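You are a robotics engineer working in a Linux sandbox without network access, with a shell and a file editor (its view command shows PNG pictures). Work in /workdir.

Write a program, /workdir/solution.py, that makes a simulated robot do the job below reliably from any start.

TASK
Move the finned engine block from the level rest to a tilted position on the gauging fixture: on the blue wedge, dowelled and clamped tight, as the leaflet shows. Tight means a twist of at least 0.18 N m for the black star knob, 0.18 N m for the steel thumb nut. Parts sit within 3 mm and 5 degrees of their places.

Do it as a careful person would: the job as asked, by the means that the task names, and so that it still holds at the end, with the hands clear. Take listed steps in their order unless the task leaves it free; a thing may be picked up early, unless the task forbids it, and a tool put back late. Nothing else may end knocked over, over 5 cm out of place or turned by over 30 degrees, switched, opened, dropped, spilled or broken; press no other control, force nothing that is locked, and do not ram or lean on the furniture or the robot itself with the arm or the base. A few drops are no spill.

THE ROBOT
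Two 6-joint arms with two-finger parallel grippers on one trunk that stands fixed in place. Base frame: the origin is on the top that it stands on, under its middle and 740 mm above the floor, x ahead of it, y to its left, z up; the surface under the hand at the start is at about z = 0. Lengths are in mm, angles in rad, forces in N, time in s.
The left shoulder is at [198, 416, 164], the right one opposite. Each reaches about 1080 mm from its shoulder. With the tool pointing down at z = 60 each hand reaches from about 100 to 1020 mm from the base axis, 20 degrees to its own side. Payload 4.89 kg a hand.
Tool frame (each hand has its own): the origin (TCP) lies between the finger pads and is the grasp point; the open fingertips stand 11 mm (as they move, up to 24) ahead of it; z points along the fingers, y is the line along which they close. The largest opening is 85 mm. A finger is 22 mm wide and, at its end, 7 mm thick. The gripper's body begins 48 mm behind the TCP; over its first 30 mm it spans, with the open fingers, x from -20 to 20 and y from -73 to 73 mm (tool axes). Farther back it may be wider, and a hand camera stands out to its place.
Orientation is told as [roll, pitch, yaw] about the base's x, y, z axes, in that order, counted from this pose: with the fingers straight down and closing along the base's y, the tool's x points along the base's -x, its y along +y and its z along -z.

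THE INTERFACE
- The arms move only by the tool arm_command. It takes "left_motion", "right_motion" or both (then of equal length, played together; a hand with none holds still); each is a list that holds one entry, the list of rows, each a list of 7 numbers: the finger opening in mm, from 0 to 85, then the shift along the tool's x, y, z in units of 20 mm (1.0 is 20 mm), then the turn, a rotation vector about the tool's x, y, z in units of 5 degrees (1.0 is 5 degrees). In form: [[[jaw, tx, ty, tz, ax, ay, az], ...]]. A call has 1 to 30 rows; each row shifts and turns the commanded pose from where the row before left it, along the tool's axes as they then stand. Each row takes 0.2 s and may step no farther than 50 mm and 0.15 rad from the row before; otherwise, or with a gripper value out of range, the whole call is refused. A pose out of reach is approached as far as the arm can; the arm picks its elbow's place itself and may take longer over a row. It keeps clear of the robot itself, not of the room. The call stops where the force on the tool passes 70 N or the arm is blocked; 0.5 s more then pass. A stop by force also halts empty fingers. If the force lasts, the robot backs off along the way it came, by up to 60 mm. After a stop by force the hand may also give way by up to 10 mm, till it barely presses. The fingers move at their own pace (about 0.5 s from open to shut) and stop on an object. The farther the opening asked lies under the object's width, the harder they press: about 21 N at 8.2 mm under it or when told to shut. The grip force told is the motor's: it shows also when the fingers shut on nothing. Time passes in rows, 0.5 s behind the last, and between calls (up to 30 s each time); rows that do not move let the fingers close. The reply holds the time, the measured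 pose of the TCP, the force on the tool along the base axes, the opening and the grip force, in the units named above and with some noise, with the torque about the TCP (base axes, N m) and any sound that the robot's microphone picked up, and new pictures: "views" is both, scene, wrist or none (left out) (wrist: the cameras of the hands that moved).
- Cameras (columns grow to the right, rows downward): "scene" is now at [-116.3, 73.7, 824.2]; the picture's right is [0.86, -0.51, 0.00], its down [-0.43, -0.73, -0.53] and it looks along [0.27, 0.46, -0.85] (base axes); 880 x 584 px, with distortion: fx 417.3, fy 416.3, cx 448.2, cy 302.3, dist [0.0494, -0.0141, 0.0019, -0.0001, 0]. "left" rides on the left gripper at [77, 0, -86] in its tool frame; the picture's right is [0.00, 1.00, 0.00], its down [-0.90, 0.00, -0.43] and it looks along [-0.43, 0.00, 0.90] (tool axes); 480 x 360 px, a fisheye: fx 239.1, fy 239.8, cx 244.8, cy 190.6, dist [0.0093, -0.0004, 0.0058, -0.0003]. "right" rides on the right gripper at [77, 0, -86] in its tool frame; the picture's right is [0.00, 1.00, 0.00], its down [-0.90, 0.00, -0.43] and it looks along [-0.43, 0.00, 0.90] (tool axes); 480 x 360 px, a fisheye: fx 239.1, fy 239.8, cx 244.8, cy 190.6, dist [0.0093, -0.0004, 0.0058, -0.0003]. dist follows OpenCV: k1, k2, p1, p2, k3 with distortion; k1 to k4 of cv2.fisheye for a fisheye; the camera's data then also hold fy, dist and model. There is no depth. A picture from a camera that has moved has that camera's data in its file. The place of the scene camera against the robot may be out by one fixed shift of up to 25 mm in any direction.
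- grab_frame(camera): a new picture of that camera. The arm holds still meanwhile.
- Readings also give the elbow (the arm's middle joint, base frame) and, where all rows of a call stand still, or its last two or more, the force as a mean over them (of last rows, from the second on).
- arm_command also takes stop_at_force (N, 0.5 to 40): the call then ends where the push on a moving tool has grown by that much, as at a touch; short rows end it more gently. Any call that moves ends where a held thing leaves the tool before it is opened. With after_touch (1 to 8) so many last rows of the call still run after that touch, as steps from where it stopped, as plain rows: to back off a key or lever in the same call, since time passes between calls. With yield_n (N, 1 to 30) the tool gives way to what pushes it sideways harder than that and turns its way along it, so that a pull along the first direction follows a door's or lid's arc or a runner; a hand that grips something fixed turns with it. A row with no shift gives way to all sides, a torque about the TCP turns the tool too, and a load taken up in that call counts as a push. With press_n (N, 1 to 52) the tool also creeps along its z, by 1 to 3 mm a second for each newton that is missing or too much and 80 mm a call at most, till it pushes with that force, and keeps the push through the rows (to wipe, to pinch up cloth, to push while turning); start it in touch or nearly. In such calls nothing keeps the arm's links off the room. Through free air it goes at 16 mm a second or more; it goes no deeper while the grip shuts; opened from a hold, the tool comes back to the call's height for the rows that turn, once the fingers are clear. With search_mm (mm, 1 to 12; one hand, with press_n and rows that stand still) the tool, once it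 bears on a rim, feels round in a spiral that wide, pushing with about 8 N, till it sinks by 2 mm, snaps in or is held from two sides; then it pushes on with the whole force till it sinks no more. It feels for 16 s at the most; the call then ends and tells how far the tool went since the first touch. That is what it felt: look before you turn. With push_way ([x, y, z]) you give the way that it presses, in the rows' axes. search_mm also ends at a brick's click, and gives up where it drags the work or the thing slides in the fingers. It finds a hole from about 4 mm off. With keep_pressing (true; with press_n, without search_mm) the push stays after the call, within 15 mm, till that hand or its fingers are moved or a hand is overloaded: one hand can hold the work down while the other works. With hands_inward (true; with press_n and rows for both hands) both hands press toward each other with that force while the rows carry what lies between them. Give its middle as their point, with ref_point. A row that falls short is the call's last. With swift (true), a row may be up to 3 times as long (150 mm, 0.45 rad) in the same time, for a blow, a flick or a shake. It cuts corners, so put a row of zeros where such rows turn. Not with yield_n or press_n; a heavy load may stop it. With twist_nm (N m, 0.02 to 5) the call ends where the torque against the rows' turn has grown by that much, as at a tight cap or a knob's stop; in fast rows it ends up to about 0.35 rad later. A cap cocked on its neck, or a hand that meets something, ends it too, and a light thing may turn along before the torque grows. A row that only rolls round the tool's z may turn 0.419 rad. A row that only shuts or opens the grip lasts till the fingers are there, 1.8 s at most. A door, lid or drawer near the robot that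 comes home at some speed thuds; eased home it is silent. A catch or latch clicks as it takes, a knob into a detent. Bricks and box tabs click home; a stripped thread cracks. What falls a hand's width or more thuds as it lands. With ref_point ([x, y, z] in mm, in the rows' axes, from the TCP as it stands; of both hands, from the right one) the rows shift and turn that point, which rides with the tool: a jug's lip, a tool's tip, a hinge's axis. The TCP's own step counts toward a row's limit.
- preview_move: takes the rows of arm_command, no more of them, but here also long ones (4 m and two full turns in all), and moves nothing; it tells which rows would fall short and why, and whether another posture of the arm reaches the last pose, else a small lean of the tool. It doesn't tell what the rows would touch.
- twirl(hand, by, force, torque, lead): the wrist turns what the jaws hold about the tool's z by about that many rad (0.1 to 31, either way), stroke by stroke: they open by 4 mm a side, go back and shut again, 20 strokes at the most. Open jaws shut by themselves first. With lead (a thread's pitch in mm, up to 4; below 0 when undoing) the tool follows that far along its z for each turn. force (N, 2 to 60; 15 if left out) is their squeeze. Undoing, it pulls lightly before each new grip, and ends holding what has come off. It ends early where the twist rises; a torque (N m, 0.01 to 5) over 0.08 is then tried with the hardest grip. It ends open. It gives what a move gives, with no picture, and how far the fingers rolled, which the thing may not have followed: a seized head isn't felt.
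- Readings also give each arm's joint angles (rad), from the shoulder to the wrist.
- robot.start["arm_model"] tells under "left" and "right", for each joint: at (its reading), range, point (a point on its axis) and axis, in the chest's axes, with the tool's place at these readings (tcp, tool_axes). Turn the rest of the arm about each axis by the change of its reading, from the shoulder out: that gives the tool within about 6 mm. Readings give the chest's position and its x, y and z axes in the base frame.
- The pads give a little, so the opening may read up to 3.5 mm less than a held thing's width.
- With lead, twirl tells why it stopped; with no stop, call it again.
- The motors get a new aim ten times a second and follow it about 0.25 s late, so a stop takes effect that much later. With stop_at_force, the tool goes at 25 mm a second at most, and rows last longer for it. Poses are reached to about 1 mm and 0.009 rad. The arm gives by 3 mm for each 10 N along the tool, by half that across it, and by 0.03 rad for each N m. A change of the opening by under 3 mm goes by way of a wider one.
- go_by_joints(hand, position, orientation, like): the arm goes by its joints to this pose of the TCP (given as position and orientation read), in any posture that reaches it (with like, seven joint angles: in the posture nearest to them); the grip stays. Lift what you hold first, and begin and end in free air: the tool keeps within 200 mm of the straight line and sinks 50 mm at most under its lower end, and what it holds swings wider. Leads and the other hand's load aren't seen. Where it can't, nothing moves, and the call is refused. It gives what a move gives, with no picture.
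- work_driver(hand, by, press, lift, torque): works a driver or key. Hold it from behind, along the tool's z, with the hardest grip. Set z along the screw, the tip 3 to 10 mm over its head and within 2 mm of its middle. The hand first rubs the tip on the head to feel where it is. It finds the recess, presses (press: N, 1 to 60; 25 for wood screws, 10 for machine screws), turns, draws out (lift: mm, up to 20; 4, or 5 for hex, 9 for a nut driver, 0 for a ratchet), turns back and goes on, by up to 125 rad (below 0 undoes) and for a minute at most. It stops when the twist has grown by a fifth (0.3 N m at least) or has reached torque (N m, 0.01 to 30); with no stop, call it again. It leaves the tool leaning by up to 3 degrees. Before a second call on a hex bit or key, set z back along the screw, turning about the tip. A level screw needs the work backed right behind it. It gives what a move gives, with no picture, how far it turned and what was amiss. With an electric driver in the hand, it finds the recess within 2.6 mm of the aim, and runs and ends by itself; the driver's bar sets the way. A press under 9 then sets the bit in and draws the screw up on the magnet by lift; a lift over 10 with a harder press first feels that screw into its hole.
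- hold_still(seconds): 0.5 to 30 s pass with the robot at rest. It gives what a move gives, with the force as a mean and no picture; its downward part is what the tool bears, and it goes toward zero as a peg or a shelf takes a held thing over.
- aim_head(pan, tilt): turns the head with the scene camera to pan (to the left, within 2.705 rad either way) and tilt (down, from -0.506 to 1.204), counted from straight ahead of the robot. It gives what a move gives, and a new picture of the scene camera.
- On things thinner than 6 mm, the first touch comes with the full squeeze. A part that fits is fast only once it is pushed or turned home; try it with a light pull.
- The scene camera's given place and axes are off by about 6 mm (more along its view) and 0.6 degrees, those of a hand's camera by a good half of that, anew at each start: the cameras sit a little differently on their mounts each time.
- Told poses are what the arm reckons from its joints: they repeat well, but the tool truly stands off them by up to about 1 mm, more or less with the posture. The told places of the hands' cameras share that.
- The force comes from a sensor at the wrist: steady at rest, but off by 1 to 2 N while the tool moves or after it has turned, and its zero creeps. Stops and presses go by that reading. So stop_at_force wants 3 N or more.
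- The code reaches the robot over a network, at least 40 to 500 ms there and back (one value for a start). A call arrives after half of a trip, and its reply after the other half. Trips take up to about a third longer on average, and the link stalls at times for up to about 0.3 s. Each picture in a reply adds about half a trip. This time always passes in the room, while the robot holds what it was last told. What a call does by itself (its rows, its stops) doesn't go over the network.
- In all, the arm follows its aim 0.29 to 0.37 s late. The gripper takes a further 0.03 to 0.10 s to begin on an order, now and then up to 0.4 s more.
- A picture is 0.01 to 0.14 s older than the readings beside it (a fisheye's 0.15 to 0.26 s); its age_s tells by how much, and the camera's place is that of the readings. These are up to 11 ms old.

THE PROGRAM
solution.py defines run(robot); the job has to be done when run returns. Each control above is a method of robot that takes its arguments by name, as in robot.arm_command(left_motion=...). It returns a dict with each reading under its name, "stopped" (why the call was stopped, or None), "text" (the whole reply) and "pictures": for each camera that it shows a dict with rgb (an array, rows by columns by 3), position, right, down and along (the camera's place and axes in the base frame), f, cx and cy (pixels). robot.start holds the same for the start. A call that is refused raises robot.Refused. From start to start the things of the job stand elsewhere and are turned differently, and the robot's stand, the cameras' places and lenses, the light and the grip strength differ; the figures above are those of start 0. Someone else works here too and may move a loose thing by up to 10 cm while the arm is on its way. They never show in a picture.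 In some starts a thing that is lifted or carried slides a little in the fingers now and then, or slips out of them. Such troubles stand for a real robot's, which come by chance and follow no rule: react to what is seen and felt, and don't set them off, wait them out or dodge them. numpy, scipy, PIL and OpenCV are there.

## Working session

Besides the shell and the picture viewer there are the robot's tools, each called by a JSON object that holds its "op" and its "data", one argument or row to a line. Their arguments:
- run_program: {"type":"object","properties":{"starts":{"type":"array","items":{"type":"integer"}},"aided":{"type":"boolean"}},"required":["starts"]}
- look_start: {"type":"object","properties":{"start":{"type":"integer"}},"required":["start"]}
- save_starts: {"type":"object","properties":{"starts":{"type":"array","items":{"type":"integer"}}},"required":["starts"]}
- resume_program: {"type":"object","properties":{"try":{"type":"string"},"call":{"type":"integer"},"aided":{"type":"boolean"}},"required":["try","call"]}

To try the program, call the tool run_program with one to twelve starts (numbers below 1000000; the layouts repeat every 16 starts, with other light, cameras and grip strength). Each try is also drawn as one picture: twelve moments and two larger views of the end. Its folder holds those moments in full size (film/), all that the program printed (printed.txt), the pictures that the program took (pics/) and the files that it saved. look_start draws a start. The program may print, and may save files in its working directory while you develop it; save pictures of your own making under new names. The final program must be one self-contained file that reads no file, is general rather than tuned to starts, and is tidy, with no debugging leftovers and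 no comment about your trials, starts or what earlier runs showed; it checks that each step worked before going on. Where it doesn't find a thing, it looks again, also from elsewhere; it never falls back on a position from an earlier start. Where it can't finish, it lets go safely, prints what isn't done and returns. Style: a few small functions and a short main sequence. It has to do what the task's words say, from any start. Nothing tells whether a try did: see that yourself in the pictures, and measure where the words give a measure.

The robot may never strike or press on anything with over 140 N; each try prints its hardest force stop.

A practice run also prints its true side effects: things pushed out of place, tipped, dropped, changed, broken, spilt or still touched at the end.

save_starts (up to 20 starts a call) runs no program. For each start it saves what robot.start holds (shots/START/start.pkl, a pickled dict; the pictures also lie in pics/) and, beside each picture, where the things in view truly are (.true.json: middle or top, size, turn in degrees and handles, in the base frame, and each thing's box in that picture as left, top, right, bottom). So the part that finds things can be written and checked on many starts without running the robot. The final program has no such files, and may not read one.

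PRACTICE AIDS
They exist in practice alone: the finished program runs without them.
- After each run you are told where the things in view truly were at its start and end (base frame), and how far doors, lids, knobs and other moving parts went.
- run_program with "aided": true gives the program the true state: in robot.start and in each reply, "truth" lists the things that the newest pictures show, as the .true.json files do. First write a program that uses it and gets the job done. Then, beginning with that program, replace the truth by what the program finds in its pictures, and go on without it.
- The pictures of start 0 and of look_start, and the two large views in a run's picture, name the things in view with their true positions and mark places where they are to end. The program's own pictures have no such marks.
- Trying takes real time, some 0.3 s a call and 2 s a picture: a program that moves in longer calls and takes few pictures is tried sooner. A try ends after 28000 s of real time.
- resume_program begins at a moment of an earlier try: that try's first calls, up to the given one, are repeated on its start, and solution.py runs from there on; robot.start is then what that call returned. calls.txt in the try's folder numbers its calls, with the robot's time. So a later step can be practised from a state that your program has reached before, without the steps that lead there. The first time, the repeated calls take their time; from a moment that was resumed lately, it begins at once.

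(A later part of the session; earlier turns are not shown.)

```bash
cd /workdir; cat src/b_arm.py src/c_fit.py
```

```text
# ---------------------------------------------------------------- the arm's geometry

SHOULDER = np.array([60.0, 420.0, 164.0])
UPPER_ARM, FOREARM, WRIST_SIDE, WRIST_AHEAD, WRIST_TO_TCP = 425.0, 392.2, 133.8, 100.0, 242.1
JOINT_LOW = np.array([-2.6, -0.85, 0.38, 0.0, 0.35, -2.95])
JOINT_HIGH = np.array([2.0, 1.5, 2.74, 4.0, 2.8, 2.95])
FOLDED = np.array([-0.55, 1.3, 0.75, np.pi / 2])
PARKED = np.r_[1, FOLDED, 0]
MIRROR = np.diag([1.0, -1.0, 1.0, 1.0])
HEAD_POLE = (np.array([[-60.0, 0, 0]]), np.array([[-60.0, 0, 900]]), 52)
HAND_HULL = np.array([[0, y, -7, 28] for y in (-42, 0, 42)] + [[0, y, -50, 24] for y in (-66, -22, 22, 66)]
                     + [[74, 0, -107, 36], [37, 0, -107, 36], [-35, 0, -97, 30], [0, 0, -91, 65], [0, 0, -142, 65]], float)


def dot(a, b):
    return (a * b).sum(-1, keepdims=True)


def arm_plane(swing):
    """The level unit vectors along the arm and toward the side that its links are set off to."""
    ahead = np.concatenate([np.cos(swing), -np.sin(swing), 0 * swing], -1)
    return ahead, np.cross(ahead, UP)


def joints_for(tcp):
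    """The left arm's six joint angles for an array of poses; nan where out of reach."""
    x, z = tcp[..., :3, 0], tcp[..., :3, 2]
    wrist = tcp[..., :3, 3] - WRIST_TO_TCP * z - SHOULDER
    with np.errstate(invalid="ignore"):
        offset = np.arcsin(WRIST_SIDE / norm(wrist[..., :2], axis=-1, keepdims=True))
        swing = -np.arctan2(wrist[..., 1:2], wrist[..., :1]) - offset
        ahead, side = arm_plane(swing)
        pitch = np.arctan2(-dot(z, ahead), -z[..., 2:])
        link = np.cos(pitch) * ahead - np.sin(pitch) * UP
        out, high = dot(wrist - WRIST_AHEAD * link, ahead), dot(wrist - WRIST_AHEAD * link, UP)
        elbow = np.arccos((out ** 2 + high ** 2 - UPPER_ARM ** 2 - FOREARM ** 2) / (2 * UPPER_ARM * FOREARM))
        lift = np.arctan2(out, high) - np.arctan2(FOREARM * np.sin(elbow), UPPER_ARM + FOREARM * np.cos(elbow))
        roll = np.arctan2(dot(np.cross(link, x), z), -dot(link, x))
        return np.concatenate([swing, lift, elbow, lift + elbow - pitch, np.arccos(dot(z, side)), roll], -1)


def skeleton(joints):
    """The TCP poses for an array of joint angles, with the sideways axis, the elbow and the first wrist joint."""
    swing, lift, bend, tip, tilt, roll = np.split(joints, 6, -1)
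    ahead, side = arm_plane(swing)
    elbow = SHOULDER + UPPER_ARM * (np.sin(lift) * ahead + np.cos(lift) * UP)
    wrist = elbow + FOREARM * (np.sin(lift + bend) * ahead + np.cos(lift + bend) * UP)
    link = np.cos(lift + bend - tip) * ahead - np.sin(lift + bend - tip) * UP
    z = np.sin(tilt) * np.cross(link, side) + np.cos(tilt) * side
    x = np.sin(roll) * np.cross(z, link) - np.cos(roll) * link
    tcp = np.tile(EYE, (len(joints), 1, 1))
    place = wrist + WRIST_SIDE * side + WRIST_AHEAD * link + WRIST_TO_TCP * z
    tcp[:, :3] = np.stack([x, np.cross(z, x), z, place], -1)
    return tcp, side, elbow, wrist


def fingertip(opening):
    """How far the fingertips stand ahead of the TCP."""
    return np.sqrt(57.15 ** 2 - (opening / 2 - 4.9) ** 2) - 32.5


def hand_balls(opening):
    """Balls (x, y, z, radius) that fill the gripper and its camera."""
    tip, half = fingertip(opening), opening / 2
    finger = [[x, half + 3.5, tip - back, 3.6] for x in (-7.8, 0, 7.8) for back in (3.3, 10, 17, 24, 31)]
    finger += [[x, half + 8, tip - back, 5] for x in (-5, 5) for back in (10, 19, 28)]
    for x in (-9, 9):
        finger += [[x, half + 10, tip - 44, 11], [x, half + 22, tip - 45, 9], [x, half + 23, tip - 57, 12],
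                   [x, half / 2 + 41, tip / 2 - 60, 12], [x, half / 3 + 51, -65, 9], [0, 30, -75, 22]]
    body = [[0, 0, -68, 20], [0, 0, -105, 40], [0, 0, -140, 42], [0, 0, -190, 45], [0, 0, -242, 58],
            [80, 0, -96, 24], [50, 0, -112, 18], [-38, 0, -96, 15]]
    box = [[-48, y, z, 6] for y in (-11, 0, 11) for z in (-84, -93, -102, -111)]
    return np.vstack([finger, np.array(finger) * [1, -1, 1, 1], body, box])


def carried(tcp, balls):
    """Balls given in the tool's frame, at each of an array of poses."""
    return np.dstack([put(tcp, balls[:, :3]), np.tile(balls[:, 3], (len(tcp), 1))])


def strung(start, end, radius, count):
    """Balls along a link, at each of an array of poses."""
    centres = np.linspace(start, end, count, axis=1)
    return np.dstack([centres, np.full(centres.shape[:2], radius)])


def links(joints):
    """The arm's links as (start, end, radius), from its foot to its hand, for an array of joint angles."""
    tcp, side, elbow, wrist = skeleton(joints)
    shoulder, hand = SHOULDER + 0 * side, put(tcp, np.array([[0, 0, -WRIST_TO_TCP], [20, 0, -50]]))
    return [(shoulder * [1, 1, 0], shoulder + 17 * UP, 75), (shoulder, shoulder + 158 * side, 60),
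            (shoulder + 138 * side, elbow + 138 * side, 52), (elbow, wrist, 50),
            (wrist, wrist + WRIST_SIDE * side, 58), (hand[:, 0], hand[:, 1], 85)]


def link_gap(balls, obstacles):
    """The least distance of the balls from the links, at each pose."""
    gaps = []
    for start, end, radius in obstacles:
        along, away = (end - start)[:, None], balls[..., :3] - start[:, None]
        nearest = along * np.clip(dot(away, along) / dot(along, along), 0, 1)
        gaps.append((norm(away - nearest, axis=-1) - balls[..., 3] - radius).min(1))
    return np.min(gaps, 0)


def room_gap(balls, things):
    """The least distance of the balls from the things, at each pose."""
    centres, radii = balls[..., :3].reshape(-1, 3), balls[..., 3].ravel()
    gaps = np.full(len(radii), 25.0)
    for shape, pose in things:
        gaps = np.minimum(gaps, shape.distance(put(inv(pose), centres), 90) - radii)
    return gaps.reshape(balls.shape[:2]).min(1)


def joint_path(stations):
    """Poses, half a row apart, along straight lines in joint space through the stations."""
    path = []
    for start, end in zip(stations, stations[1:]):
        coarse = skeleton(np.linspace(start, end, 9))[0]
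        steps = np.array([numbers(inv(a) @ b) for a, b in zip(coarse, coarse[1:])])
        count = int(8 * max(norm(steps[:, :3], axis=1).max() / 35, norm(steps[:, 3:], axis=1).max() / 7.5)) + 1
        path.append(skeleton(np.linspace(start, end, 2 * count + 1)[1:])[0])
    return np.concatenate(path)


def detours(start, goal):
    """Lists of joint angles to go by way of, from the most direct to the most roundabout."""
    yield []
    raised = [[frame(z=max(0, height - end[2, 3])) @ end for end in (start, goal)] for height in (80, 130, 180, 240, 320)]
    for ends in raised:
        outward = [frame(*90 * unit((end[:3, 3] - SHOULDER) * [1, 1, 0])) @ end for end in ends]
        high, far = joints_for(np.array(ends)), joints_for(np.array(outward))
        yield from (high, far, [high[0], *far, high[1]])
    for high in joints_for(np.array(raised)):
        yield [high[0], *(np.r_[end[0], FOLDED, end[5]] for end in high), high[1]]


# ---------------------------------------------------------------- moving

class Hand:
    """One of the robot's arms, with its latest readings. The right one is reckoned as the left one's mirror image."""

    def __init__(self, robot, side):
        self.robot, self.side, self.jaw, self.other = robot, side, 85.0, None
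        self.flip = EYE if side == "left" else MIRROR
        self.read(robot.start)

    def read(self, reply):
        self.reply, self.stopped = reply, reply.get("stopped")
        self.tcp = frame(*reply[self.side + "_position"])
        self.tcp[:3, :3] = Rotation.from_euler("xyz", reply[self.side + "_orientation"]).as_matrix() @ DOWN[:3, :3]
        self.opening = reply[self.side + "_opening"]

    def joints(self):
        return np.delete(self.reply[self.side + "_joint angles"], 2)

    def mirrored(self, poses):
        return self.flip @ poses @ self.flip

    def balls(self):
        """Balls that fill the arm as it stands, from its foot to its forearm."""
        return np.vstack([strung(*link, 8)[0] for link in links(self.joints()[None])[:4]]) * np.diag(self.flip)

    def leeway(self, poses, opening, things, load=None):
        """The room to spare at each of an array of poses; negative where a pose can't be taken."""
        joints = joints_for(self.mirrored(poses))
        good = ((joints > JOINT_LOW) & (joints < JOINT_HIGH)).all(1)
        result = np.full(len(poses), -99.0)
        if not good.any():
            return result
        own, tcp, flip = links(joints[good]), poses[good], np.diag(self.flip)
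        hand, hull = carried(tcp, hand_balls(opening)), carried(tcp, HAND_HULL)
        if load is not None:
            hand, hull = (np.hstack([balls, carried(tcp, load)]) for balls in (hand, hull))
        arm = np.hstack([strung(*link, count) for link, count in zip(own[1:5], (4, 8, 7, 3))]) * flip
        other = [(a * [1, -1, 1], b * [1, -1, 1], radius) for a, b, radius in links(self.other.joints()[None])]
        result[good] = np.min([link_gap(np.hstack([hull * flip, strung(*own[4][:2], 66, 3)[:, :2]]), own[:3]) - 10,
                               link_gap(np.hstack([hull, arm]) * flip, [*other, HEAD_POLE]) - 10,
                               room_gap(hand, things), room_gap(arm, things) - 4,
                               np.where((hand[..., 2] - hand[..., 3]).min(1) > 1.5, 25, -1)], 0)
        return result

    def route(self, goal, things, load=None):
        """A way to the pose that keeps well clear, else one no tighter than its ends; None if there is none."""
        ends, ways = np.array([self.tcp, goal]), []
        given = self.leeway(ends, self.opening, things, load) - 2
        first, last = joints_for(self.mirrored(ends))
        for detour in detours(*self.mirrored(ends)):
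            stations = np.array([first, *detour, last])
            if np.isfinite(stations).all():
                path = self.mirrored(joint_path(stations))
                room = self.leeway(path, self.opening, things, load)
                wanted = (given + 0.15 * norm(path[:, None, :3, 3] - ends[:, :3, 3], axis=2)).min(1).clip(-6, 15)
                if (room > wanted).all():
                    return path[1::2]
                if room.min() > max(given.min(), -6):
                    ways.append(((wanted - room).max(), path[1::2]))
        return min(ways, key=lambda way: way[0])[1] if ways else None

    def play(self, poses, jaws=None, start=None, **options):
        """Go through the poses, one row each; tells whether nothing stopped the hand."""
        steps = [numbers(inv(a) @ b) for a, b in zip([self.tcp if start is None else start, *poses], poses)]
        rows = [[float(jaw), *(step[:3] / 20).tolist(), *(step[3:] / 5).tolist()]
                for jaw, step in zip(jaws or [self.jaw] * len(steps), steps)]
        for first in range(0, len(rows), 30):
            self.read(self.robot.arm_command(**{self.side + "_motion": [rows[first:first + 30]]}, **options))
            if self.stopped:
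                return False
        return True

    def slide(self, goal, mm=20, degrees=6, **options):
        return self.play(line(self.tcp, goal, mm, degrees), **options)

    def press(self, up, force, **options):
        """Push against `up` for a moment."""
        self.play([self.tcp] * 3, press_n=force, push_way=(-up @ self.tcp[:3, :3]).tolist(), **options)

    def twist(self, seat):
        """The torque (N m) that the tool meets about the seat's z."""
        lever = (self.tcp - seat)[:3, 3] / 1000
        return (self.reply[self.side + "_moment"] + np.cross(lever, self.reply[self.side + "_ft_force"])) @ seat[:3, 2]

    def holds(self):
        return self.jaw == 0 and self.opening > 3

    def fold(self):
        """Fold the arm up from a free place; this also brings an elbow that hangs down to the top."""
        for _ in range(4):
            if abs(self.joints() - PARKED).max() < 0.1:
                return
            self.play(self.mirrored(joint_path([self.joints(), PARKED]))[1::2])
        raise Trouble(f"the {self.side} arm does not fold up")

    def set_jaw(self, opening):
        self.jaw = float(np.clip(opening, 0, 85))
        self.play([self.tcp])

    def snap(self):
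        return self.robot.grab_frame(camera=self.side)["pictures"][self.side]


# ---------------------------------------------------------------- measuring in pictures

class View:
    """A picture of the hand camera; `mount` is the camera's true place against its told one."""

    mount = EYE

    def __init__(self, picture, tcp, opening, arms):
        self.picture, self.tcp = picture, tcp
        self.told = frame(*picture["position"])
        self.told[:3, :3] = Rotation.from_matrix(np.transpose([picture[k] for k in ("right", "down", "along")])).as_matrix()
        self.image = np.log(cv2.GaussianBlur(picture["rgb"].astype(np.float32), (0, 0), 0.6) + 25)
        slope = (cv2.Sobel(self.image, -1, 1, 0) + 1j * cv2.Sobel(self.image, -1, 0, 1)) / 8
        grain = (slope ** 2).sum(2) / ((abs(slope) ** 2).sum(2) + 0.05 ** 2)
        self.grain = cv2.GaussianBlur(grain.real, (0, 0), 1) + 1j * cv2.GaussianBlur(grain.imag, (0, 0), 1)
        self.tint = cv2.blur(self.image[..., ::2] - self.image[..., 1:2], (3, 3))
        self.free = np.zeros(self.image.shape[:2], np.uint8)
        cv2.circle(self.free, (round(picture["cx"]), round(picture["cy"])), 262, 1, -1)
        for piece in finger_pieces(opening):
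            cv2.fillConvexPoly(self.free, cv2.convexHull(self.project(put(tcp, piece)).round().astype(np.int32)), 0)
        for *centre, radius in arms:
            ray = np.array(centre) - self.told[:3, 3]
            if angle(ray, self.told[:3, 2]) < 75 and norm(ray) > 1.2 * radius:
                pixel = self.project(np.array([centre]))[0].round().astype(int)
                cv2.circle(self.free, pixel, int(1.1 * picture["f"] * np.arcsin(radius / norm(ray))), 0, -1)
        self.free = cv2.erode(self.free, np.ones((5, 5), np.uint8), borderValue=0)

    def camera(self):
        return self.told @ self.mount

    def project(self, points, nudge=EYE):
        x, y, z = put(inv(self.camera() @ nudge).astype(points.dtype), points).T
        radius, lens = np.hypot(x, y) + 1e-6, self.picture
        slant = np.minimum(np.arctan2(radius, z), 1.5)
        scale = slant * np.polyval(np.float32([*lens["dist"][::-1], 1]), slant ** 2) / radius
        return np.c_[lens["f"] * scale * x + lens["cx"], lens["fy"] * scale * y + lens["cy"]]

    def outline(self, shape, pose, others=()):
        """The shape's edge points that are in view, their pixels, the edges' normals there, and their weights."""
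        eye = self.camera()[:3, 3]
        rays = put(inv(pose), eye[None]) - shape.edges[:, :3]
        one, two = (dot(rays, shape.edges[:, k:k + 3])[:, 0] > 0 for k in (6, 9))
        edges = shape.edges[np.where(shape.edges[:, 12] > 0, one | two, one != two)]
        points = put(pose, edges[:, :3])
        pixels, onward = np.split(self.project(np.vstack([points, put(pose, edges[:, :3] + 0.05 * edges[:, 3:6])])), 2)
        seen = (sample(self.free, pixels) > 0) & ~hidden(points, eye, [(shape, pose), *others])
        return edges[seen, :3], pixels[seen], unit(onward - pixels)[seen, ::-1] * [1, -1], edges[seen, 13]


def sample(image, pixels):
    """The picture's values at an array of (column, row)."""
    column, row = (np.clip(pixels[..., k] + 0.5, 0, image.shape[1 - k] - 1).astype(int) for k in (0, 1))
    return image[row, column]


def finger_pieces(opening):
    """Clouds of points whose hulls cover the fingers and the palm in the hand camera's picture."""
    tip, half = fingertip(opening), opening / 2
    pad = [(11, half, tip), (11, half + 8, tip), (11, half, tip - 38), (8, half + 15, tip - 22), (8, half + 15, tip - 38)]
    knuckle = [(20, half + 1, tip - 37), (20, half + 30, tip - 41), (20, 5, -62), (20, 22, -62)]
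    link = [(14, half + 12, tip - 41), (14, half + 34, tip - 43), (14, half / 2 + 58, -58), (14, half / 2 + 50, -75), (14, 22, -70)]
    palm = [(22, -40, -55), (22, 40, -55), (22, 40, -90), (22, -40, -90)]
    return [np.vstack([np.array(piece) * [1, side, 1], np.array(piece) * [-1, side, 1]])
            for piece in (pad, knuckle, link, palm) for side in (-1, 1)]


def hidden(points, eye, things):
    """Which points lie behind one of the things, seen from the eye."""
    result = np.zeros(len(points), bool)
    for shape, pose in things:
        local = put(inv(pose), np.vstack([points, eye]))
        for planes in shape.solids:
            side = local @ planes[:, :3].T + planes[:, 3] + 0.3
            near, far = side[:-1], side[-1]
            crossing = near / (near - far + 1e-9)
            enters = np.where(near > 0, np.where(far > 0, 2, crossing), 0).max(1)
            leaves = np.where((near <= 0) & (far > 0), crossing, 1).min(1)
            result |= enters < leaves
    return result


def centre(shape, pose):
    return put(pose, shape.middle()[None])[0]


def match_edges(view, shape, pose, others, reach):
    """The shape's edge points in view, the picture's edges next to them, their normals, strengths and weights."""
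    points, pixels, normals, weights = view.outline(shape, pose, others)
    if not len(points):
        return points, pixels, normals, weights, weights
    tangents = normals[:, ::-1] * [-1, 1]
    offsets = np.arange(-reach - 1, reach + 1.01, 0.5)
    across = pixels[:, None] + offsets[:, None] * normals[:, None]
    profile = sum(cv2.remap(view.image, np.float32(across + k * tangents[:, None]), None, cv2.INTER_CUBIC) for k in (-1, 0, 1))
    slope = norm(profile[:, 2:] - profile[:, :-2], axis=2) / 3
    before, middle, after = slope[:, :-2], slope[:, 1:-1], slope[:, 2:]
    peaks = middle * (middle >= before) * (middle >= after)
    best = np.arange(len(points)), (np.sqrt(peaks) * np.exp(-0.5 * (offsets[2:-2] / reach) ** 2)).argmax(1)
    bend = np.minimum(before[best] - 2 * middle[best] + after[best], -1e-6)
    shift = offsets[2:-2][best[1]] + np.clip(0.25 * (before[best] - after[best]) / bend, -0.5, 0.5)
    return points, pixels + shift[:, None] * normals, normals, weights * np.clip(peaks[best] / 0.07 - 0.25, 0, 1), weights


def fit(shape, pose, views, spread, others=(), pivot=None, reaches=(6, 4, 3, 2, 1.5), calibrate=False):
    """Fit a shape's edges to the pictures; returns the pose and the share of its edges that were found there.

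    `spread` tells how far it may be out along and about the axes of `pivot` (the base's, at its middle). Blur may
    make it look a little wider or narrower than it is. With `calibrate`, the camera's mount is fitted too.
    """
    middle = shape.middle()
    pivot = frame(*centre(shape, pose)) if pivot is None else pivot
    scale = np.r_[spread, 0.4, (6, 6, 6, 0.5, 0.5, 0.5) if calibrate else ()]
    guess = np.zeros(len(scale))

    def placed(guess):
        values = guess * scale
        return pivot @ frame(*values[:6]) @ inv(pivot) @ pose, values[6], frame(*values[7:])

    def misses(guess):
        moved, growth, nudge = placed(guess)
        return np.concatenate([
            dot(view.project(put(moved, points + growth * unit(points - middle) * [1, 1, 0]), nudge) - found, normals)[:, 0]
            for view, (points, found, normals, *_) in zip(views, matches)])

    for reach in reaches:
        matches = [match_edges(view, shape, placed(guess)[0], others, reach) for view in views]
        strength, miss = np.concatenate([match[3] for match in matches]), misses(guess)
        slopes = np.transpose([(misses(guess + 1e-3 * one) - miss) / 1e-3 for one in np.eye(len(guess))])
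        step = 0 * guess
        for tolerance in np.geomspace(reach, reach / 4, 8):
            weight = strength / (1 + ((miss + slopes @ step) / tolerance) ** 2) ** 2
            step = -np.linalg.solve(slopes.T * weight @ slopes + np.eye(len(guess)), slopes.T * weight @ miss + guess)
        guess = guess + step
        if calibrate:
            View.mount, guess[7:] = View.mount @ placed(guess)[2], 0
    return placed(guess)[0], strength @ (abs(misses(guess)) < 0.8) / max(sum(match[4].sum() for match in matches), 8)
```

```bash
cd /workdir; cat src/d_parts.py src/e_find.py
```

```text
# ---------------------------------------------------------------- the parts and their grips

GREY, BRASS, BLUE, RED = range(4)
ROUND = [frame(rz=turn) for turn in range(0, 360, 15)]
HALF_TURN = [EYE, frame(rz=180)]
LEANS = (0, 10, -10, 20, -20, 30, -30, 40, -40, 50, -50)


@dataclass(eq=False)
class Kind:
    """A sort of thing.

    It covers a circle `core` wide however it lies. `rests` are its ways to lie on a level surface, upright first;
    `turns` leave it fitting the same and `spins` are the yaws at which it looks different. `width` lies between
    the fingers, `sink` is how far it slides onto its seat, and `thread` how far it is then screwed down,
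    with the fingertips `finger_height` over the seat.
    """
    name: str
    shape: Shape
    colour: int = GREY
    core: float = 40
    rests: tuple = (EYE,)
    turns: tuple = (EYE,)
    spins: tuple = (0,)
    width: float = 0
    sink: float = 0
    thread: float = 0
    finger_height: float = 0
    grips: list = field(default_factory=list)

    def measure(self, pose, views, spread, others, **how):
        """Fit the shape near a pose; a round part keeps the pose's turn about its own axis."""
        if len(self.turns) <= 2:
            return fit(self.shape, pose, views, spread, others, **how)
        found, share = max((fit(self.shape, pose @ frame(rz=spin), views, spread, others, **how) for spin in self.spins),
                           key=lambda one: one[1])
        change = inv(pose) @ found
        return pose @ frame(*change[:3, 3], *unit(np.cross(UP, change[:3, 2])) * angle(UP, change[:3, 2])), share

    def settle(self, guesses, views, others):
        """The pose that best fits the pictures, and its share; one that keeps a guess's slope is preferred."""
        level = [self.measure(guess, views, (4, 4, 0.7, 0.1, 0.1, 8), others) for guess in guesses]
        loose = [self.measure(pose, views, (4, 4, 4, 6, 6, 6), others) for pose, _ in level]
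        return max(level + [(pose, share - 0.1) for pose, share in loose], key=lambda one: one[1])

    def add_grips(self, axis, low, reach, leans=LEANS, cost=0):
        """Add (cost, tool pose) for grips that close along the y of `axis` and lean about it.

        The pads end `low` up its z and reach at most `reach` across it.
        """
        for lean in leans:
            half = 11 * np.sqrt(2) * np.sin(np.radians(45 + abs(lean)))
            pad = axis @ frame(np.sign(lean) * max(0, half - reach), 0, low + half, ry=lean)
            self.grips.append((cost + (lean / 18) ** 2 + (lean < 0), pad @ DOWN @ frame(z=11 - fingertip(self.width))))


@dataclass(eq=False)
class Part:
    """A thing, with its pose in the base frame and, while it is `held`, in the tool's; `seat` is in the fixture's."""
    kind: Kind
    seat: np.ndarray = None
    pose: np.ndarray = None
    held: np.ndarray = None
    guesses: list = field(default_factory=list)
    fitted: bool = False


def resting(shape, **turn):
    """The pose in which a shape, so turned, stands on the plane with its middle over the origin."""
    pose = frame(**turn) @ frame(*-shape.middle())
    return frame(z=-put(pose, np.vstack(shape.corners))[:, 2].min()) @ pose


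def round_kind(name, shape, tilt=90, **facts):
    return Kind(name, shape, rests=(EYE, resting(shape, ry=tilt), resting(shape, ry=180)), turns=ROUND, **facts)


FIXTURE = Kind("fixture", fixture_shape())
LEAFLET = Kind("leaflet", leaflet_shape())
HOLDER = Kind("dowel holder", holder_shape(), core=20, spins=range(0, 180, 6))
RED_WEDGE = Kind("red wedge", wedge_shape(frame(70, 0, 36, ry=10)), RED, rests=(frame(-82),), spins=range(0, 360, 4))
WEDGE = Kind("blue wedge", wedge_shape(FACE), BLUE, rests=(frame(-82),), spins=range(0, 360, 4), width=8, sink=21)
NUT = round_kind("thumb nut", collar_shape(9, 8, 14.3, 18.3, 3.7), core=10, width=29, sink=13, thread=8, finger_height=4)
DISC = round_kind("clamp disc", collar_shape(18.5, 6.5, 24.7, 14.8, 4.2), colour=BRASS, core=10, width=49.5, sink=26.5)
KNOB = round_kind("star knob", knob_shape(), 68, core=16, spins=(0, 20, 40), width=37, sink=11.5, thread=8, finger_height=13)
DOWEL = round_kind("dowel", dowel_shape(), core=4, width=12, sink=12)
DOWEL.rests, DOWEL.turns = DOWEL.rests[:2], ROUND + [frame(z=36, rx=180) @ turn for turn in ROUND]
BLOCK = Kind("engine block", block_shape(), turns=HALF_TURN, spins=range(0, 180, 6), width=55.6, sink=LONG_STUD)
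BLOCK.rests = [resting(BLOCK.shape, **turn) for turn in ({}, {"rx": 90}, {"ry": 72}, {"rx": 180})]
PLAINEST = [WEDGE, RED_WEDGE, DISC, BLOCK, HOLDER, NUT, KNOB, DOWEL]

for quarter in (90, -90):
    WEDGE.add_grips(FACE @ frame(rz=quarter), 51, 16, (20, -20, 30, -30))
for quarter in (0, 90):
    BLOCK.add_grips(frame(rz=quarter), 42, 16, LEANS + (60, -60, 70, -70, 90, -90))
    BLOCK.add_grips(frame(z=BLOCK_TOP, rx=180) @ frame(rz=quarter), 8, 16, (40, -40, 50, -50), cost=5)
for round_part, low, top in ((NUT, 5.5, 18.3), (DISC, 7, 14.8), (KNOB, 13, 27.3)):
    round_part.add_grips(EYE, low, 12)
    round_part.add_grips(frame(z=top, rx=180), 2.5, 12, (40, -40, 50, -50), cost=5)
DOWEL.add_grips(EYE, 21, 16)
DOWEL.add_grips(EYE, 14, 3.5, (50, -50, 60, -60, 70, -70, 90, -90))


# ---------------------------------------------------------------- finding things

CELL = 4
CELLS = np.stack(np.meshgrid(np.arange(0.0, 800, CELL), np.arange(-480.0, 1240, CELL), 0, indexing="ij"), -1)[:, :, 0]
CEILING = np.clip(90 + 1.4 * (CELLS[..., 0] - 260), 90, 280)
WALL = 400
TINTS = np.array([[0.1, 0.08], [0.3, -0.5], [-0.11, 0.49], [0.78, 0.04]])
FEET = np.array([SHOULDER[:2], SHOULDER[:2] * [1, -1], HEAD_POLE[0][0, :2]])
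FROM_FEET = (norm(CELLS[..., None, :2] - FEET, axis=-1) - (85, 120, 130)).min(-1)


class Clues:
    """What one picture shows that is neither bare bench nor a thing already recognised."""

    def __init__(self, view, bench_tint):
        tint = view.tint - bench_tint
        self.view, self.grain, self.open = view, view.grain.copy(), view.free > 0
        self.bare = self.open & (norm(tint, axis=2) < 0.06) & (abs(view.grain) < 0.2)
        self.colour = np.where(self.bare, -1, norm(tint[:, :, None] - TINTS, axis=3).argmin(2))

    def silhouette(self, shape, pose):
        mask = np.zeros_like(self.view.free)
        for corners in shape.corners:
            rim = put(pose, np.linspace(corners, corners[:, None], 7).reshape(-1, 3) if len(corners) < 9 else corners)
            cv2.fillConvexPoly(mask, cv2.convexHull(self.view.project(rim).round().astype(np.int32)), 1)
        return mask

    def strike_out(self, shape, pose):
        mask = cv2.dilate(self.silhouette(shape, pose), np.ones((5, 5), np.uint8)) > 0
        self.grain[mask], self.open[mask] = 0, False

    def see_through(self, shape, pose):
        """Strike out only the edges and the plain top of a thing that others may stand on."""
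        silhouette, brightness = self.silhouette(shape, pose), self.view.image.mean(2)
        inside = silhouette * self.view.free > 0
        if inside.any():
            self.colour[inside & (abs(brightness - np.median(brightness[inside])) < 0.2) & (abs(self.grain) < 0.2)] = -1
        mask = cv2.morphologyEx(silhouette, cv2.MORPH_GRADIENT, np.ones((5, 5), np.uint8))
        for pixel in self.view.outline(shape, pose)[1].round().astype(int):
            cv2.circle(mask, pixel, 3, 1, -1)
        self.grain[mask > 0], self.open[mask > 0] = 0, False

    def agreement(self, shape, pose, shifts):
        """How well the picture's edges run along the shape's, for each small shift of it."""
        outline = self.view.outline(shape, pose)
        points, pixels, normals, weights = (column[::len(outline[0]) // 80 + 1] for column in outline)
        points = put(pose, points)
        slopes = self.view.project((points + np.eye(3)[:, None]).reshape(-1, 3)).reshape(3, -1) - pixels.ravel()
        moved = pixels + (shifts @ slopes).reshape(len(shifts), -1, 2)
        along = (sample(self.grain, moved) @ (weights * (normals @ [1, -1j]) ** 2)).real
        return along / np.maximum(sample(self.open, moved) @ weights, max(0.75 * weights.sum(), 8))


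def clues_in(views):
    """The bench's tint is the commonest one in the pictures."""
    tints = np.vstack([view.tint[view.free > 0][::20] for view in views])
    middle = np.median(tints, 0)
    for _ in range(10):
        middle = tints[norm(tints - middle, axis=1) < 0.07].mean(0)
    return [Clues(view, middle) for view in views]


def carve(clues):
    """How high things may stand over each cell: up to where some picture shows bare bench behind."""
    heights, taken = 0 * CEILING, CEILING > 0
    for z in range(4, 280, 8):
        for clue in clues:
            taken[taken] = ~sample(clue.bare, clue.view.project(np.float32(CELLS[taken] + z * UP)))
        taken &= z < CEILING
        heights[taken] = z + 4
    return heights


def walled(heights):
    """Add a wall along the far end of the bare bench."""
    end = CELLS[(heights == 0).sum(1) > 60, 0, 0].max(initial=600)
    return np.where(CELLS[..., 0] > end - 40, WALL, heights)


def vote(clues, points, colours):
    """For a map of points, the share of the pictures that show something of these colours there."""
    seen = ayes = 0
    for clue in clues:
        pixels = clue.view.project(np.float32(points.reshape(-1, 3)))
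        counts = sample(clue.open, pixels)
        seen, ayes = seen + counts, ayes + (counts & np.isin(sample(clue.colour, pixels), colours))
    return np.float32(ayes / np.maximum(seen, 1)).reshape(points.shape[:2])


def steepest(clues, point, count=4):
    """The pictures that show a point from the steepest."""
    clues = [clue for clue in clues if sample(clue.view.free, clue.view.project(point + ring(25, 0, corners=4))).all()]
    return sorted(clues, key=lambda clue: angle(clue.view.camera()[:3, 3] - point, UP))[:count]


def search(shape, attitudes, spots, clues):
    """For each patch of the spots and each attitude, the best score and pose; the best of all first."""
    found = []
    while len(spots):
        close = norm(spots - spots[0], axis=1) < 100
        patch, spots, middle = spots[close], spots[~close], spots[close].mean(0)
        near = steepest(clues, middle)
        for attitude in attitudes if near else ():
            scores = sum(clue.agreement(shape, frame(*middle) @ attitude, patch - middle) for clue in near) / max(len(near), 2)
            found.append((scores.max(), frame(*patch[scores.argmax()]) @ attitude))
    return sorted(found, key=lambda one: -one[0])


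def tilts(degrees):
    return [frame(rx=degrees * np.cos(way), ry=degrees * np.sin(way)) for way in np.arange(8) * np.pi / 4]


def around(point, reach, step, lifts=(0,)):
    offsets = np.arange(-reach, reach + 1, step)
    return point + np.stack(np.meshgrid(offsets, offsets, lifts), -1).reshape(-1, 3)


def find_oblong(inside, outside, length, width):
    """The pose, up to a half turn, of the oblong that best covers `inside` and has `outside` round it."""
    size, best = int(norm(inside.shape)), (-np.inf, None)
    box = np.array([length, width]) // CELL // 2 * 2 + 1
    for yaw in np.arange(0, 180, 1.5):
        place = frame(*np.array(inside.shape) / 2, rz=yaw) @ frame(-size / 2, -size / 2)
        within, without = (cv2.warpAffine(np.float32(mask.T), place[:2, [0, 1, 3]], (size, size), flags=cv2.WARP_INVERSE_MAP)
                           for mask in (inside, outside))
        rim = cv2.boxFilter(without, -1, box + 8, normalize=False) - cv2.boxFilter(without, -1, box, normalize=False)
        _, score, _, at = cv2.minMaxLoc(2 * cv2.blur(within, box) + rim / np.float32(np.prod(box + 8) - np.prod(box)))
        if score > best[0]:
            best = score, frame(*CELLS[0, 0] + CELL * (place @ frame(*at))[:3, 3], rz=yaw)
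    return best[1]


def find_large(kind, oblong_pose, views, clues, **how):
    """Fit a large thing whose outline is roughly known; returns its pose and the share of its edges found."""
    attitudes = [frame(rz=numbers(oblong_pose)[5] + half + turn) @ resting(kind.shape) for half in (0, 180) for turn in (-2, 0, 2)]
    rough = search(kind.shape, attitudes, around(oblong_pose[:3, 3], 16, 2), clues)
    if not rough:
        raise Trouble(f"the {kind.name} is not in view")
    return fit(kind.shape, rough[0][1], views, (5, 5, 0.5, 0.1, 0.1, 1), reaches=(8, 6, 4, 3, 2, 1.5), **how)


def small_places(clues, ground):
    """The cells away from the robot's feet and from things far larger than a part."""
    busy = np.uint8(cv2.blur(vote(clues, ground + 8 * UP, range(len(TINTS))), (3, 3)) > 0.4)
    large = cv2.dilate(cv2.erode(busy, np.ones((39, 39), np.uint8)), np.ones((43, 43), np.uint8))
    return (large == 0) & (FROM_FEET > 0)


def tilted(shape, found, clues):
    """Search on from the best level poses, for a large part that leans on something."""
    results = []
    for _, pose in found[:8]:
        middle = centre(shape, pose)
        attitudes = [wobble @ frame(*-middle) @ pose for wobble in tilts(11) + tilts(22)]
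        results += search(shape, attitudes, around(middle, 15, 3, (-6, -2, 2, 6, 10)), clues)
    return sorted(results, key=lambda one: -one[0])


def find_part(kind, clues, ground, allowed, doubted):
    """The poses that a part may have at its likeliest place, one for each way to rest; none if it is not seen."""
    found = []
    for rest in kind.rests:
        votes = vote(clues, ground + UP * min(25, centre(kind.shape, rest)[2]), [kind.colour])
        spots = ground[allowed & (cv2.blur(votes, (int(kind.core / CELL),) * 2) > 0.55)]
        if kind.core < 20:
            spots = (spots[:, None] + around(0, 1, 2)).reshape(-1, 3)
        yaws = kind.spins if abs(rest[2, 2]) > 0.99 else range(0, 360, 15 if kind.core < 20 else 6)
        found.append(search(kind.shape, [frame(rz=yaw) @ rest for yaw in yaws], spots, clues))
    if kind.core > 20:
        found.append(tilted(kind.shape, found[0], clues))
    places = [(score, centre(kind.shape, pose)) for ones in found for score, pose in ones]
    places = [(score - 0.12 * sum(norm(middle - point) < 25 for point in doubted), middle) for score, middle in places]
    score, middle = max(places, key=lambda one: one[0], default=(0, None))
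    if score < 0.2:
        return []
    return [pose for ones in found for pose in [pose for _, pose in ones if norm(centre(kind.shape, pose) - middle) < 25][:1]]


class Relief:
    """Things of unknown shape, given by how high they stand over each cell."""

    solids = ()

    def __init__(self, heights):
        coarse = cv2.dilate(np.where((heights > 0) & (FROM_FEET > 20), heights, -1.0), np.ones((3, 3)))[::2, ::2]
        self.gaps = distance_transform_edt(coarse[..., None] < np.arange(0, WALL, 2 * CELL), sampling=2 * CELL)

    def distance(self, points, within):
        return map_coordinates(self.gaps, (points - CELLS[0, 0]).T / (2 * CELL), order=1, mode="nearest").clip(0, within)


def footprints(things, margin):
    """Which cells lie under the things or within the margin of that."""
    mask = np.zeros(CEILING.shape, np.uint8)
    for shape, pose in things:
        corners = (put(pose, np.vstack(shape.corners)) - CELLS[0, 0]) / CELL
        cv2.fillConvexPoly(mask, cv2.convexHull(corners[:, 1::-1].round().astype(np.int32)), 1)
    return cv2.distanceTransform(1 - mask, cv2.DIST_L2, 5) * CELL <= margin
```

```bash
cd /workdir; cat src/f_bench.py src/h_main.py exp/debug.py
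```

```text
# ---------------------------------------------------------------- what is known of the bench

LOOKOUTS = [(190, 930), (400, 950), (450, 720), (260, 740), (380, 500), (380, 300), (280, 120), (430, 0), (320, -200)]


class Bench:
    """The two hands, the job's parts in the leaflet's order, and what else stands about."""

    def __init__(self, robot):
        self.left, self.right = Hand(robot, "left"), Hand(robot, "right")
        self.left.other, self.right.other = self.right, self.left
        wedge = frame(z=PLATE_TOP)
        face = wedge @ FACE
        self.job = [Part(WEDGE, wedge), Part(NUT, wedge @ frame(STUD_X, 0, 8)),
                    Part(DOWEL, face @ frame(-DOWEL_X, 0, -12)), Part(DOWEL, face @ frame(DOWEL_X, 0, -12)),
                    Part(BLOCK, face), Part(DISC, face @ frame(z=73)), Part(KNOB, face @ frame(z=88))]
        self.fixture, self.leaflet = Part(FIXTURE, fitted=True), Part(LEAFLET, fitted=True)
        self.parts = [self.fixture, self.leaflet, Part(RED_WEDGE), Part(HOLDER), *self.job]
        self.relief, self.doubted, self.surveys = Relief(CEILING), [], 0

    def things(self, *without):
        known = [(part.kind.shape, part.pose) for part in self.parts if part.pose is not None and part not in without]
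        return [(self.relief, EYE), *known]

    def seat(self, part):
        return self.fixture.pose @ part.seat

    def travel(self, hand, goal, load=None):
        path = hand.route(goal, self.things(), load)
        log("  travel", hand.side, None if path is None else len(path), numbers(goal @ DOWN))  #D
        if path is None:
            raise Trouble(f"the {hand.side} hand finds no free way")
        if not hand.play([*path, path[-1]]) or norm((hand.tcp - goal)[:3, 3]) > 6:
            raise Trouble(f"the {hand.side} hand was stopped on its way: {hand.stopped}")

    def park(self, hand):
        self.travel(hand, hand.mirrored(skeleton(PARKED[None])[0][0]))

    def view(self):
        hand = self.left
        return View(hand.snap(), hand.tcp, hand.opening, np.vstack([hand.balls(), self.right.balls()]))

    def look(self, point, distance, yaws):
        """Pictures of a point, one from about each yaw that can be reached."""
        hand, views = self.left, []
        slants = [(0, EYE)] + [(degrees / 4, tilt) for degrees in (12, 24, 36) for tilt in tilts(degrees)]
        for yaw in yaws:
            costs, poses = zip(*[(cost + abs(turn) / 10 + back / 10, frame(*point) @ tilt @ frame(z=distance + back, rz=yaw + turn) @ DOWN)
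                                 for cost, tilt in slants for turn in (0, -20, 20, -45, 45) for back in (0, 60)])
            room = np.minimum(*(hand.leeway(np.array(poses), opening, self.things()) for opening in (hand.opening, 85)))
            for best in np.argsort(costs - np.minimum(room, 15))[:6]:
                if room[best] > 6 and hand.route(poses[best], self.things()) is not None:
                    self.travel(hand, poses[best])
                    if hand.jaw < 85:
                        hand.set_jaw(85)
                    views.append(self.view())
                    break
        if not views:
            raise Trouble("the hand finds no place to look from")
        return views

    def sweep(self):
        """Pictures of the whole bench from above, from other places each time."""
        hand, views, change = self.left, [], (0, 1, -1)[self.surveys % 3]
        self.surveys += 1
        for x, y in LOOKOUTS[::1 if hand.tcp[1, 3] > 400 else -1]:
            pose = frame(x + 20 * abs(change), y + 50 * change, 310, ry=25 if x < 330 else 10) @ frame(rz=25 * change) @ DOWN
            if hand.leeway(pose[None], 85, self.things())[0] > 3 and hand.route(pose, self.things()) is not None:
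                self.travel(hand, pose)
                if hand.jaw < 85:
                    hand.set_jaw(85)
                views.append(self.view())
        if not views:
            raise Trouble("the hand finds no place to look from")
        return views

    def find_fixture(self, views):
        """Find the fixture, and by its known shape the camera's true place on the hand."""
        View.mount, clues = EYE, clues_in(views)
        heights = carve(clues)
        pose, share = find_large(FIXTURE, find_oblong(heights > 0, heights == 0, 406, 126), views, clues, calibrate=True)
        if share > 0.45:
            self.relief = Relief(walled(carve(clues)))
            views = views + self.look(put(pose, np.array([[60, 0, PLATE_TOP]]))[0], 130, (-135, -45, 45, 135))
            pose, share = fit(FIXTURE.shape, pose, views, (5, 5, 0.5, 0.1, 0.1, 1), reaches=(12, 8, 6, 4, 3, 2, 1.5, 1.5), calibrate=True)
        log("fixture %.2f" % share, numbers(pose), "mount", numbers(View.mount), len(views))  #D
        if share < 0.5:
            raise Trouble("the fixture is not found")
        self.fixture.pose = pose

    def take_stock(self, views):
        """Find the things that are not yet fitted, the plainest first."""
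        clues, ground = clues_in(views), CELLS.copy()
        heights = walled(carve(clues))
        tall = (heights > 60) & (norm(CELLS - self.fixture.pose[:3, 3], axis=2) < 480) & (heights < WALL)
        pose, share = find_large(LEAFLET, find_oblong(tall, heights == 0, 200, 426), views, clues)
        self.leaflet.pose = pose if share > 0.5 else None
        for level in (PLATE_TOP, PAD_TOP):
            points = put(inv(self.fixture.pose), CELLS.reshape(-1, 3) + (level - 2) * UP)
            ground[FIXTURE.shape.distance(points, 1).reshape(heights.shape) == 0, 2] = level
        loose = sorted((part for part in self.parts if not part.fitted), key=lambda part: PLAINEST.index(part.kind))
        for part in loose:
            part.pose = None
        for clue in clues:
            clue.see_through(FIXTURE.shape, self.fixture.pose)
            for thing in self.things(self.fixture)[1:]:
                clue.strike_out(*thing)
        allowed = small_places(clues, ground) & (heights < WALL)
        for part in loose:
            part.guesses = find_part(part.kind, clues, ground, allowed, self.doubted)
            if part.guesses:
                near = [clue.view for clue in steepest(clues, part.guesses[0][:3, 3])]
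                part.pose, share = part.kind.settle(part.guesses, near, self.things())
                log("  found", part.kind.name, "%.2f" % share, len(part.guesses), told(part.kind, part.pose))  #D
                for clue in clues:
                    clue.strike_out(part.kind.shape, part.pose)
        heights[footprints(self.things()[1:], 32) & (heights < WALL)] = 0
        self.relief = Relief(cv2.morphologyEx(heights, cv2.MORPH_OPEN, np.ones((3, 3))))

    def survey(self):
        views = self.sweep()
        if self.fixture.pose is None:
            self.find_fixture(views)
        self.take_stock(views)

    def inspect(self, part):
        """Measure a part from two sides, where it was last seen or else at its seat."""
        kind = part.kind
        guesses = part.guesses + [part.pose] if part.pose is not None else [self.seat(part) @ frame(z=z) for z in {0, kind.thread}]
        point = centre(kind.shape, guesses[-1])
        views = self.look(point, 130 if kind.core > 20 else 80, (-50, 50))
        pose, share = kind.settle(guesses, views, self.things(part))
        log("inspect", kind.name, "%.2f" % share, told(kind, pose), "seat", numbers(inv(self.seat(part)) @ pose), now(self.left))  #D
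        show("inspect", views, kind, pose)  #D
        if share < 0.35:
            self.doubted.append(point)
            raise Trouble(f"the {kind.name} is not where it was expected")
        part.pose, part.guesses = pose, []


# ---------------------------------------------------------------- the job

def height_over_seat(bench, part):
    """How high the part stands over its seat; infinite if it is not square over it."""
    for turn in part.kind.turns:
        offset = numbers(inv(bench.seat(part)) @ part.pose @ turn)
        if norm(offset[:2]) < 3 and norm(offset[3:5]) < 6 and abs(offset[5]) < 8:
            return abs(offset[2])
    return np.inf


def clear_the_way(bench, keep):
    """Set aside the other loose parts that lie on or beside the wedge's place."""
    to_wedge = inv(bench.seat(bench.job[0]))
    for part in bench.job:
        if part is not keep and not part.fitted and part.pose is not None:
            if WEDGE.shape.distance(put(to_wedge @ part.pose, part.kind.shape.edges[:, :3]), 99).min() < 45:
                bench.inspect(part)
                move(bench, part, rests_for(bench, part))


def install(bench, part):
    """Bring a part onto its seat, and tighten it if it is threaded, till the pictures show it there."""
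    kind, tight, lost = part.kind, not part.kind.thread, False
    for _ in range(14):
        try:
            if lost:
                let_go(bench)
                bench.survey()
                lost = False
            clear_the_way(bench, part)
            bench.inspect(part)
            height = height_over_seat(bench, part)
            if height < 3 and tight:
                part.fitted = True
                return
            if kind.thread and height < kind.thread + 3:
                tight = tighten(bench, part)
            else:
                move(bench, part, [seat_for(bench, part), *rests_for(bench, part)])
        except Trouble as trouble:
            print(f"Looking again, as {trouble}.")
            log("TROUBLE", trouble, now(bench.left))  #D
            lost = True
    raise Trouble(f"the {kind.name} would not go into its place")


def get_ready(bench):
    """Fold the arms up, and look over the bench till all the parts are found."""
    for hand in (bench.right, bench.left):
        hand.fold()
    for _ in range(3):
        try:
            bench.survey()
            if all(part.pose is not None for part in bench.job):
                return
        except Trouble as trouble:
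            print(f"Looking again, as {trouble}.")
    if bench.fixture.pose is None:
        raise Trouble("the fixture is not found")


def run(robot):
    bench = Bench(robot)
    watch(robot, bench)  #D
    try:
        get_ready(bench)
        for part in bench.job:
            install(bench, part)
            log("FITTED", part.kind.name, now(bench.left))  #D
        bench.park(bench.left)
        print("The block is set up on the blue wedge, dowelled and clamped tight.")
    except (Trouble, robot.Refused) as trouble:
        print(f"Stopped, as {trouble}. Not done:", ", ".join(part.kind.name for part in bench.job if not part.fitted) or "parking")
        let_go(bench)


import time
T0 = time.time()
np.set_printoptions(suppress=True, precision=2, linewidth=220)
LOG = open('log.txt', 'w')
CALLS = [0]
SHOWN = []
def log(*a): print(*a, file=LOG, flush=True)
def told(kind, pose): return np.r_[centre(kind.shape, pose), np.degrees(np.arctan2(pose[1, 0], pose[0, 0])), angle(pose[:3, 2], UP)].round(1)
def now(h):
    r = h.reply; s = h.side
    return 'c%d t%.0f r%.0f F%s jaw %.1f %s %s' % (CALLS[0], r['t'], time.time() - T0, np.array(r[s + '_ft_force']).round(1), h.opening, (h.stopped or '')[:90], r.get('sound') or '')
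def said(h): return ' '.join(l for l in h.reply['text'].splitlines() if not l.startswith(('left_', 'right_', 'chest', 'head', 't:')))[:300]
def show(tag, views, kind, pose):
    for v in views:
        im = cv2.resize(v.picture['rgb'], None, fx=2, fy=2, interpolation=cv2.INTER_CUBIC)
        for q in v.outline(kind.shape, pose)[1]: cv2.circle(im, tuple((2 * q + .5).round().astype(int)), 0, (255, 0, 255), -1)
        SHOWN.append(1)
        cv2.imwrite('v%03d_%s_%s.jpg' % (len(SHOWN), tag, kind.name.split()[-1]), im[:, :, ::-1], [cv2.IMWRITE_JPEG_QUALITY, 88])
def watch(robot, bench):
    class Counted:
        def __getattr__(self, name):
            f = getattr(robot, name)
            if name in ('start', 'Refused'): return f
            def g(**k):
                r = f(**k); CALLS[0] += 1
                if r.get('sound'): log('    SOUND', r['sound'], 'c%d' % CALLS[0])
                return r
            return g
    bench.left.robot = bench.right.robot = Counted()
```

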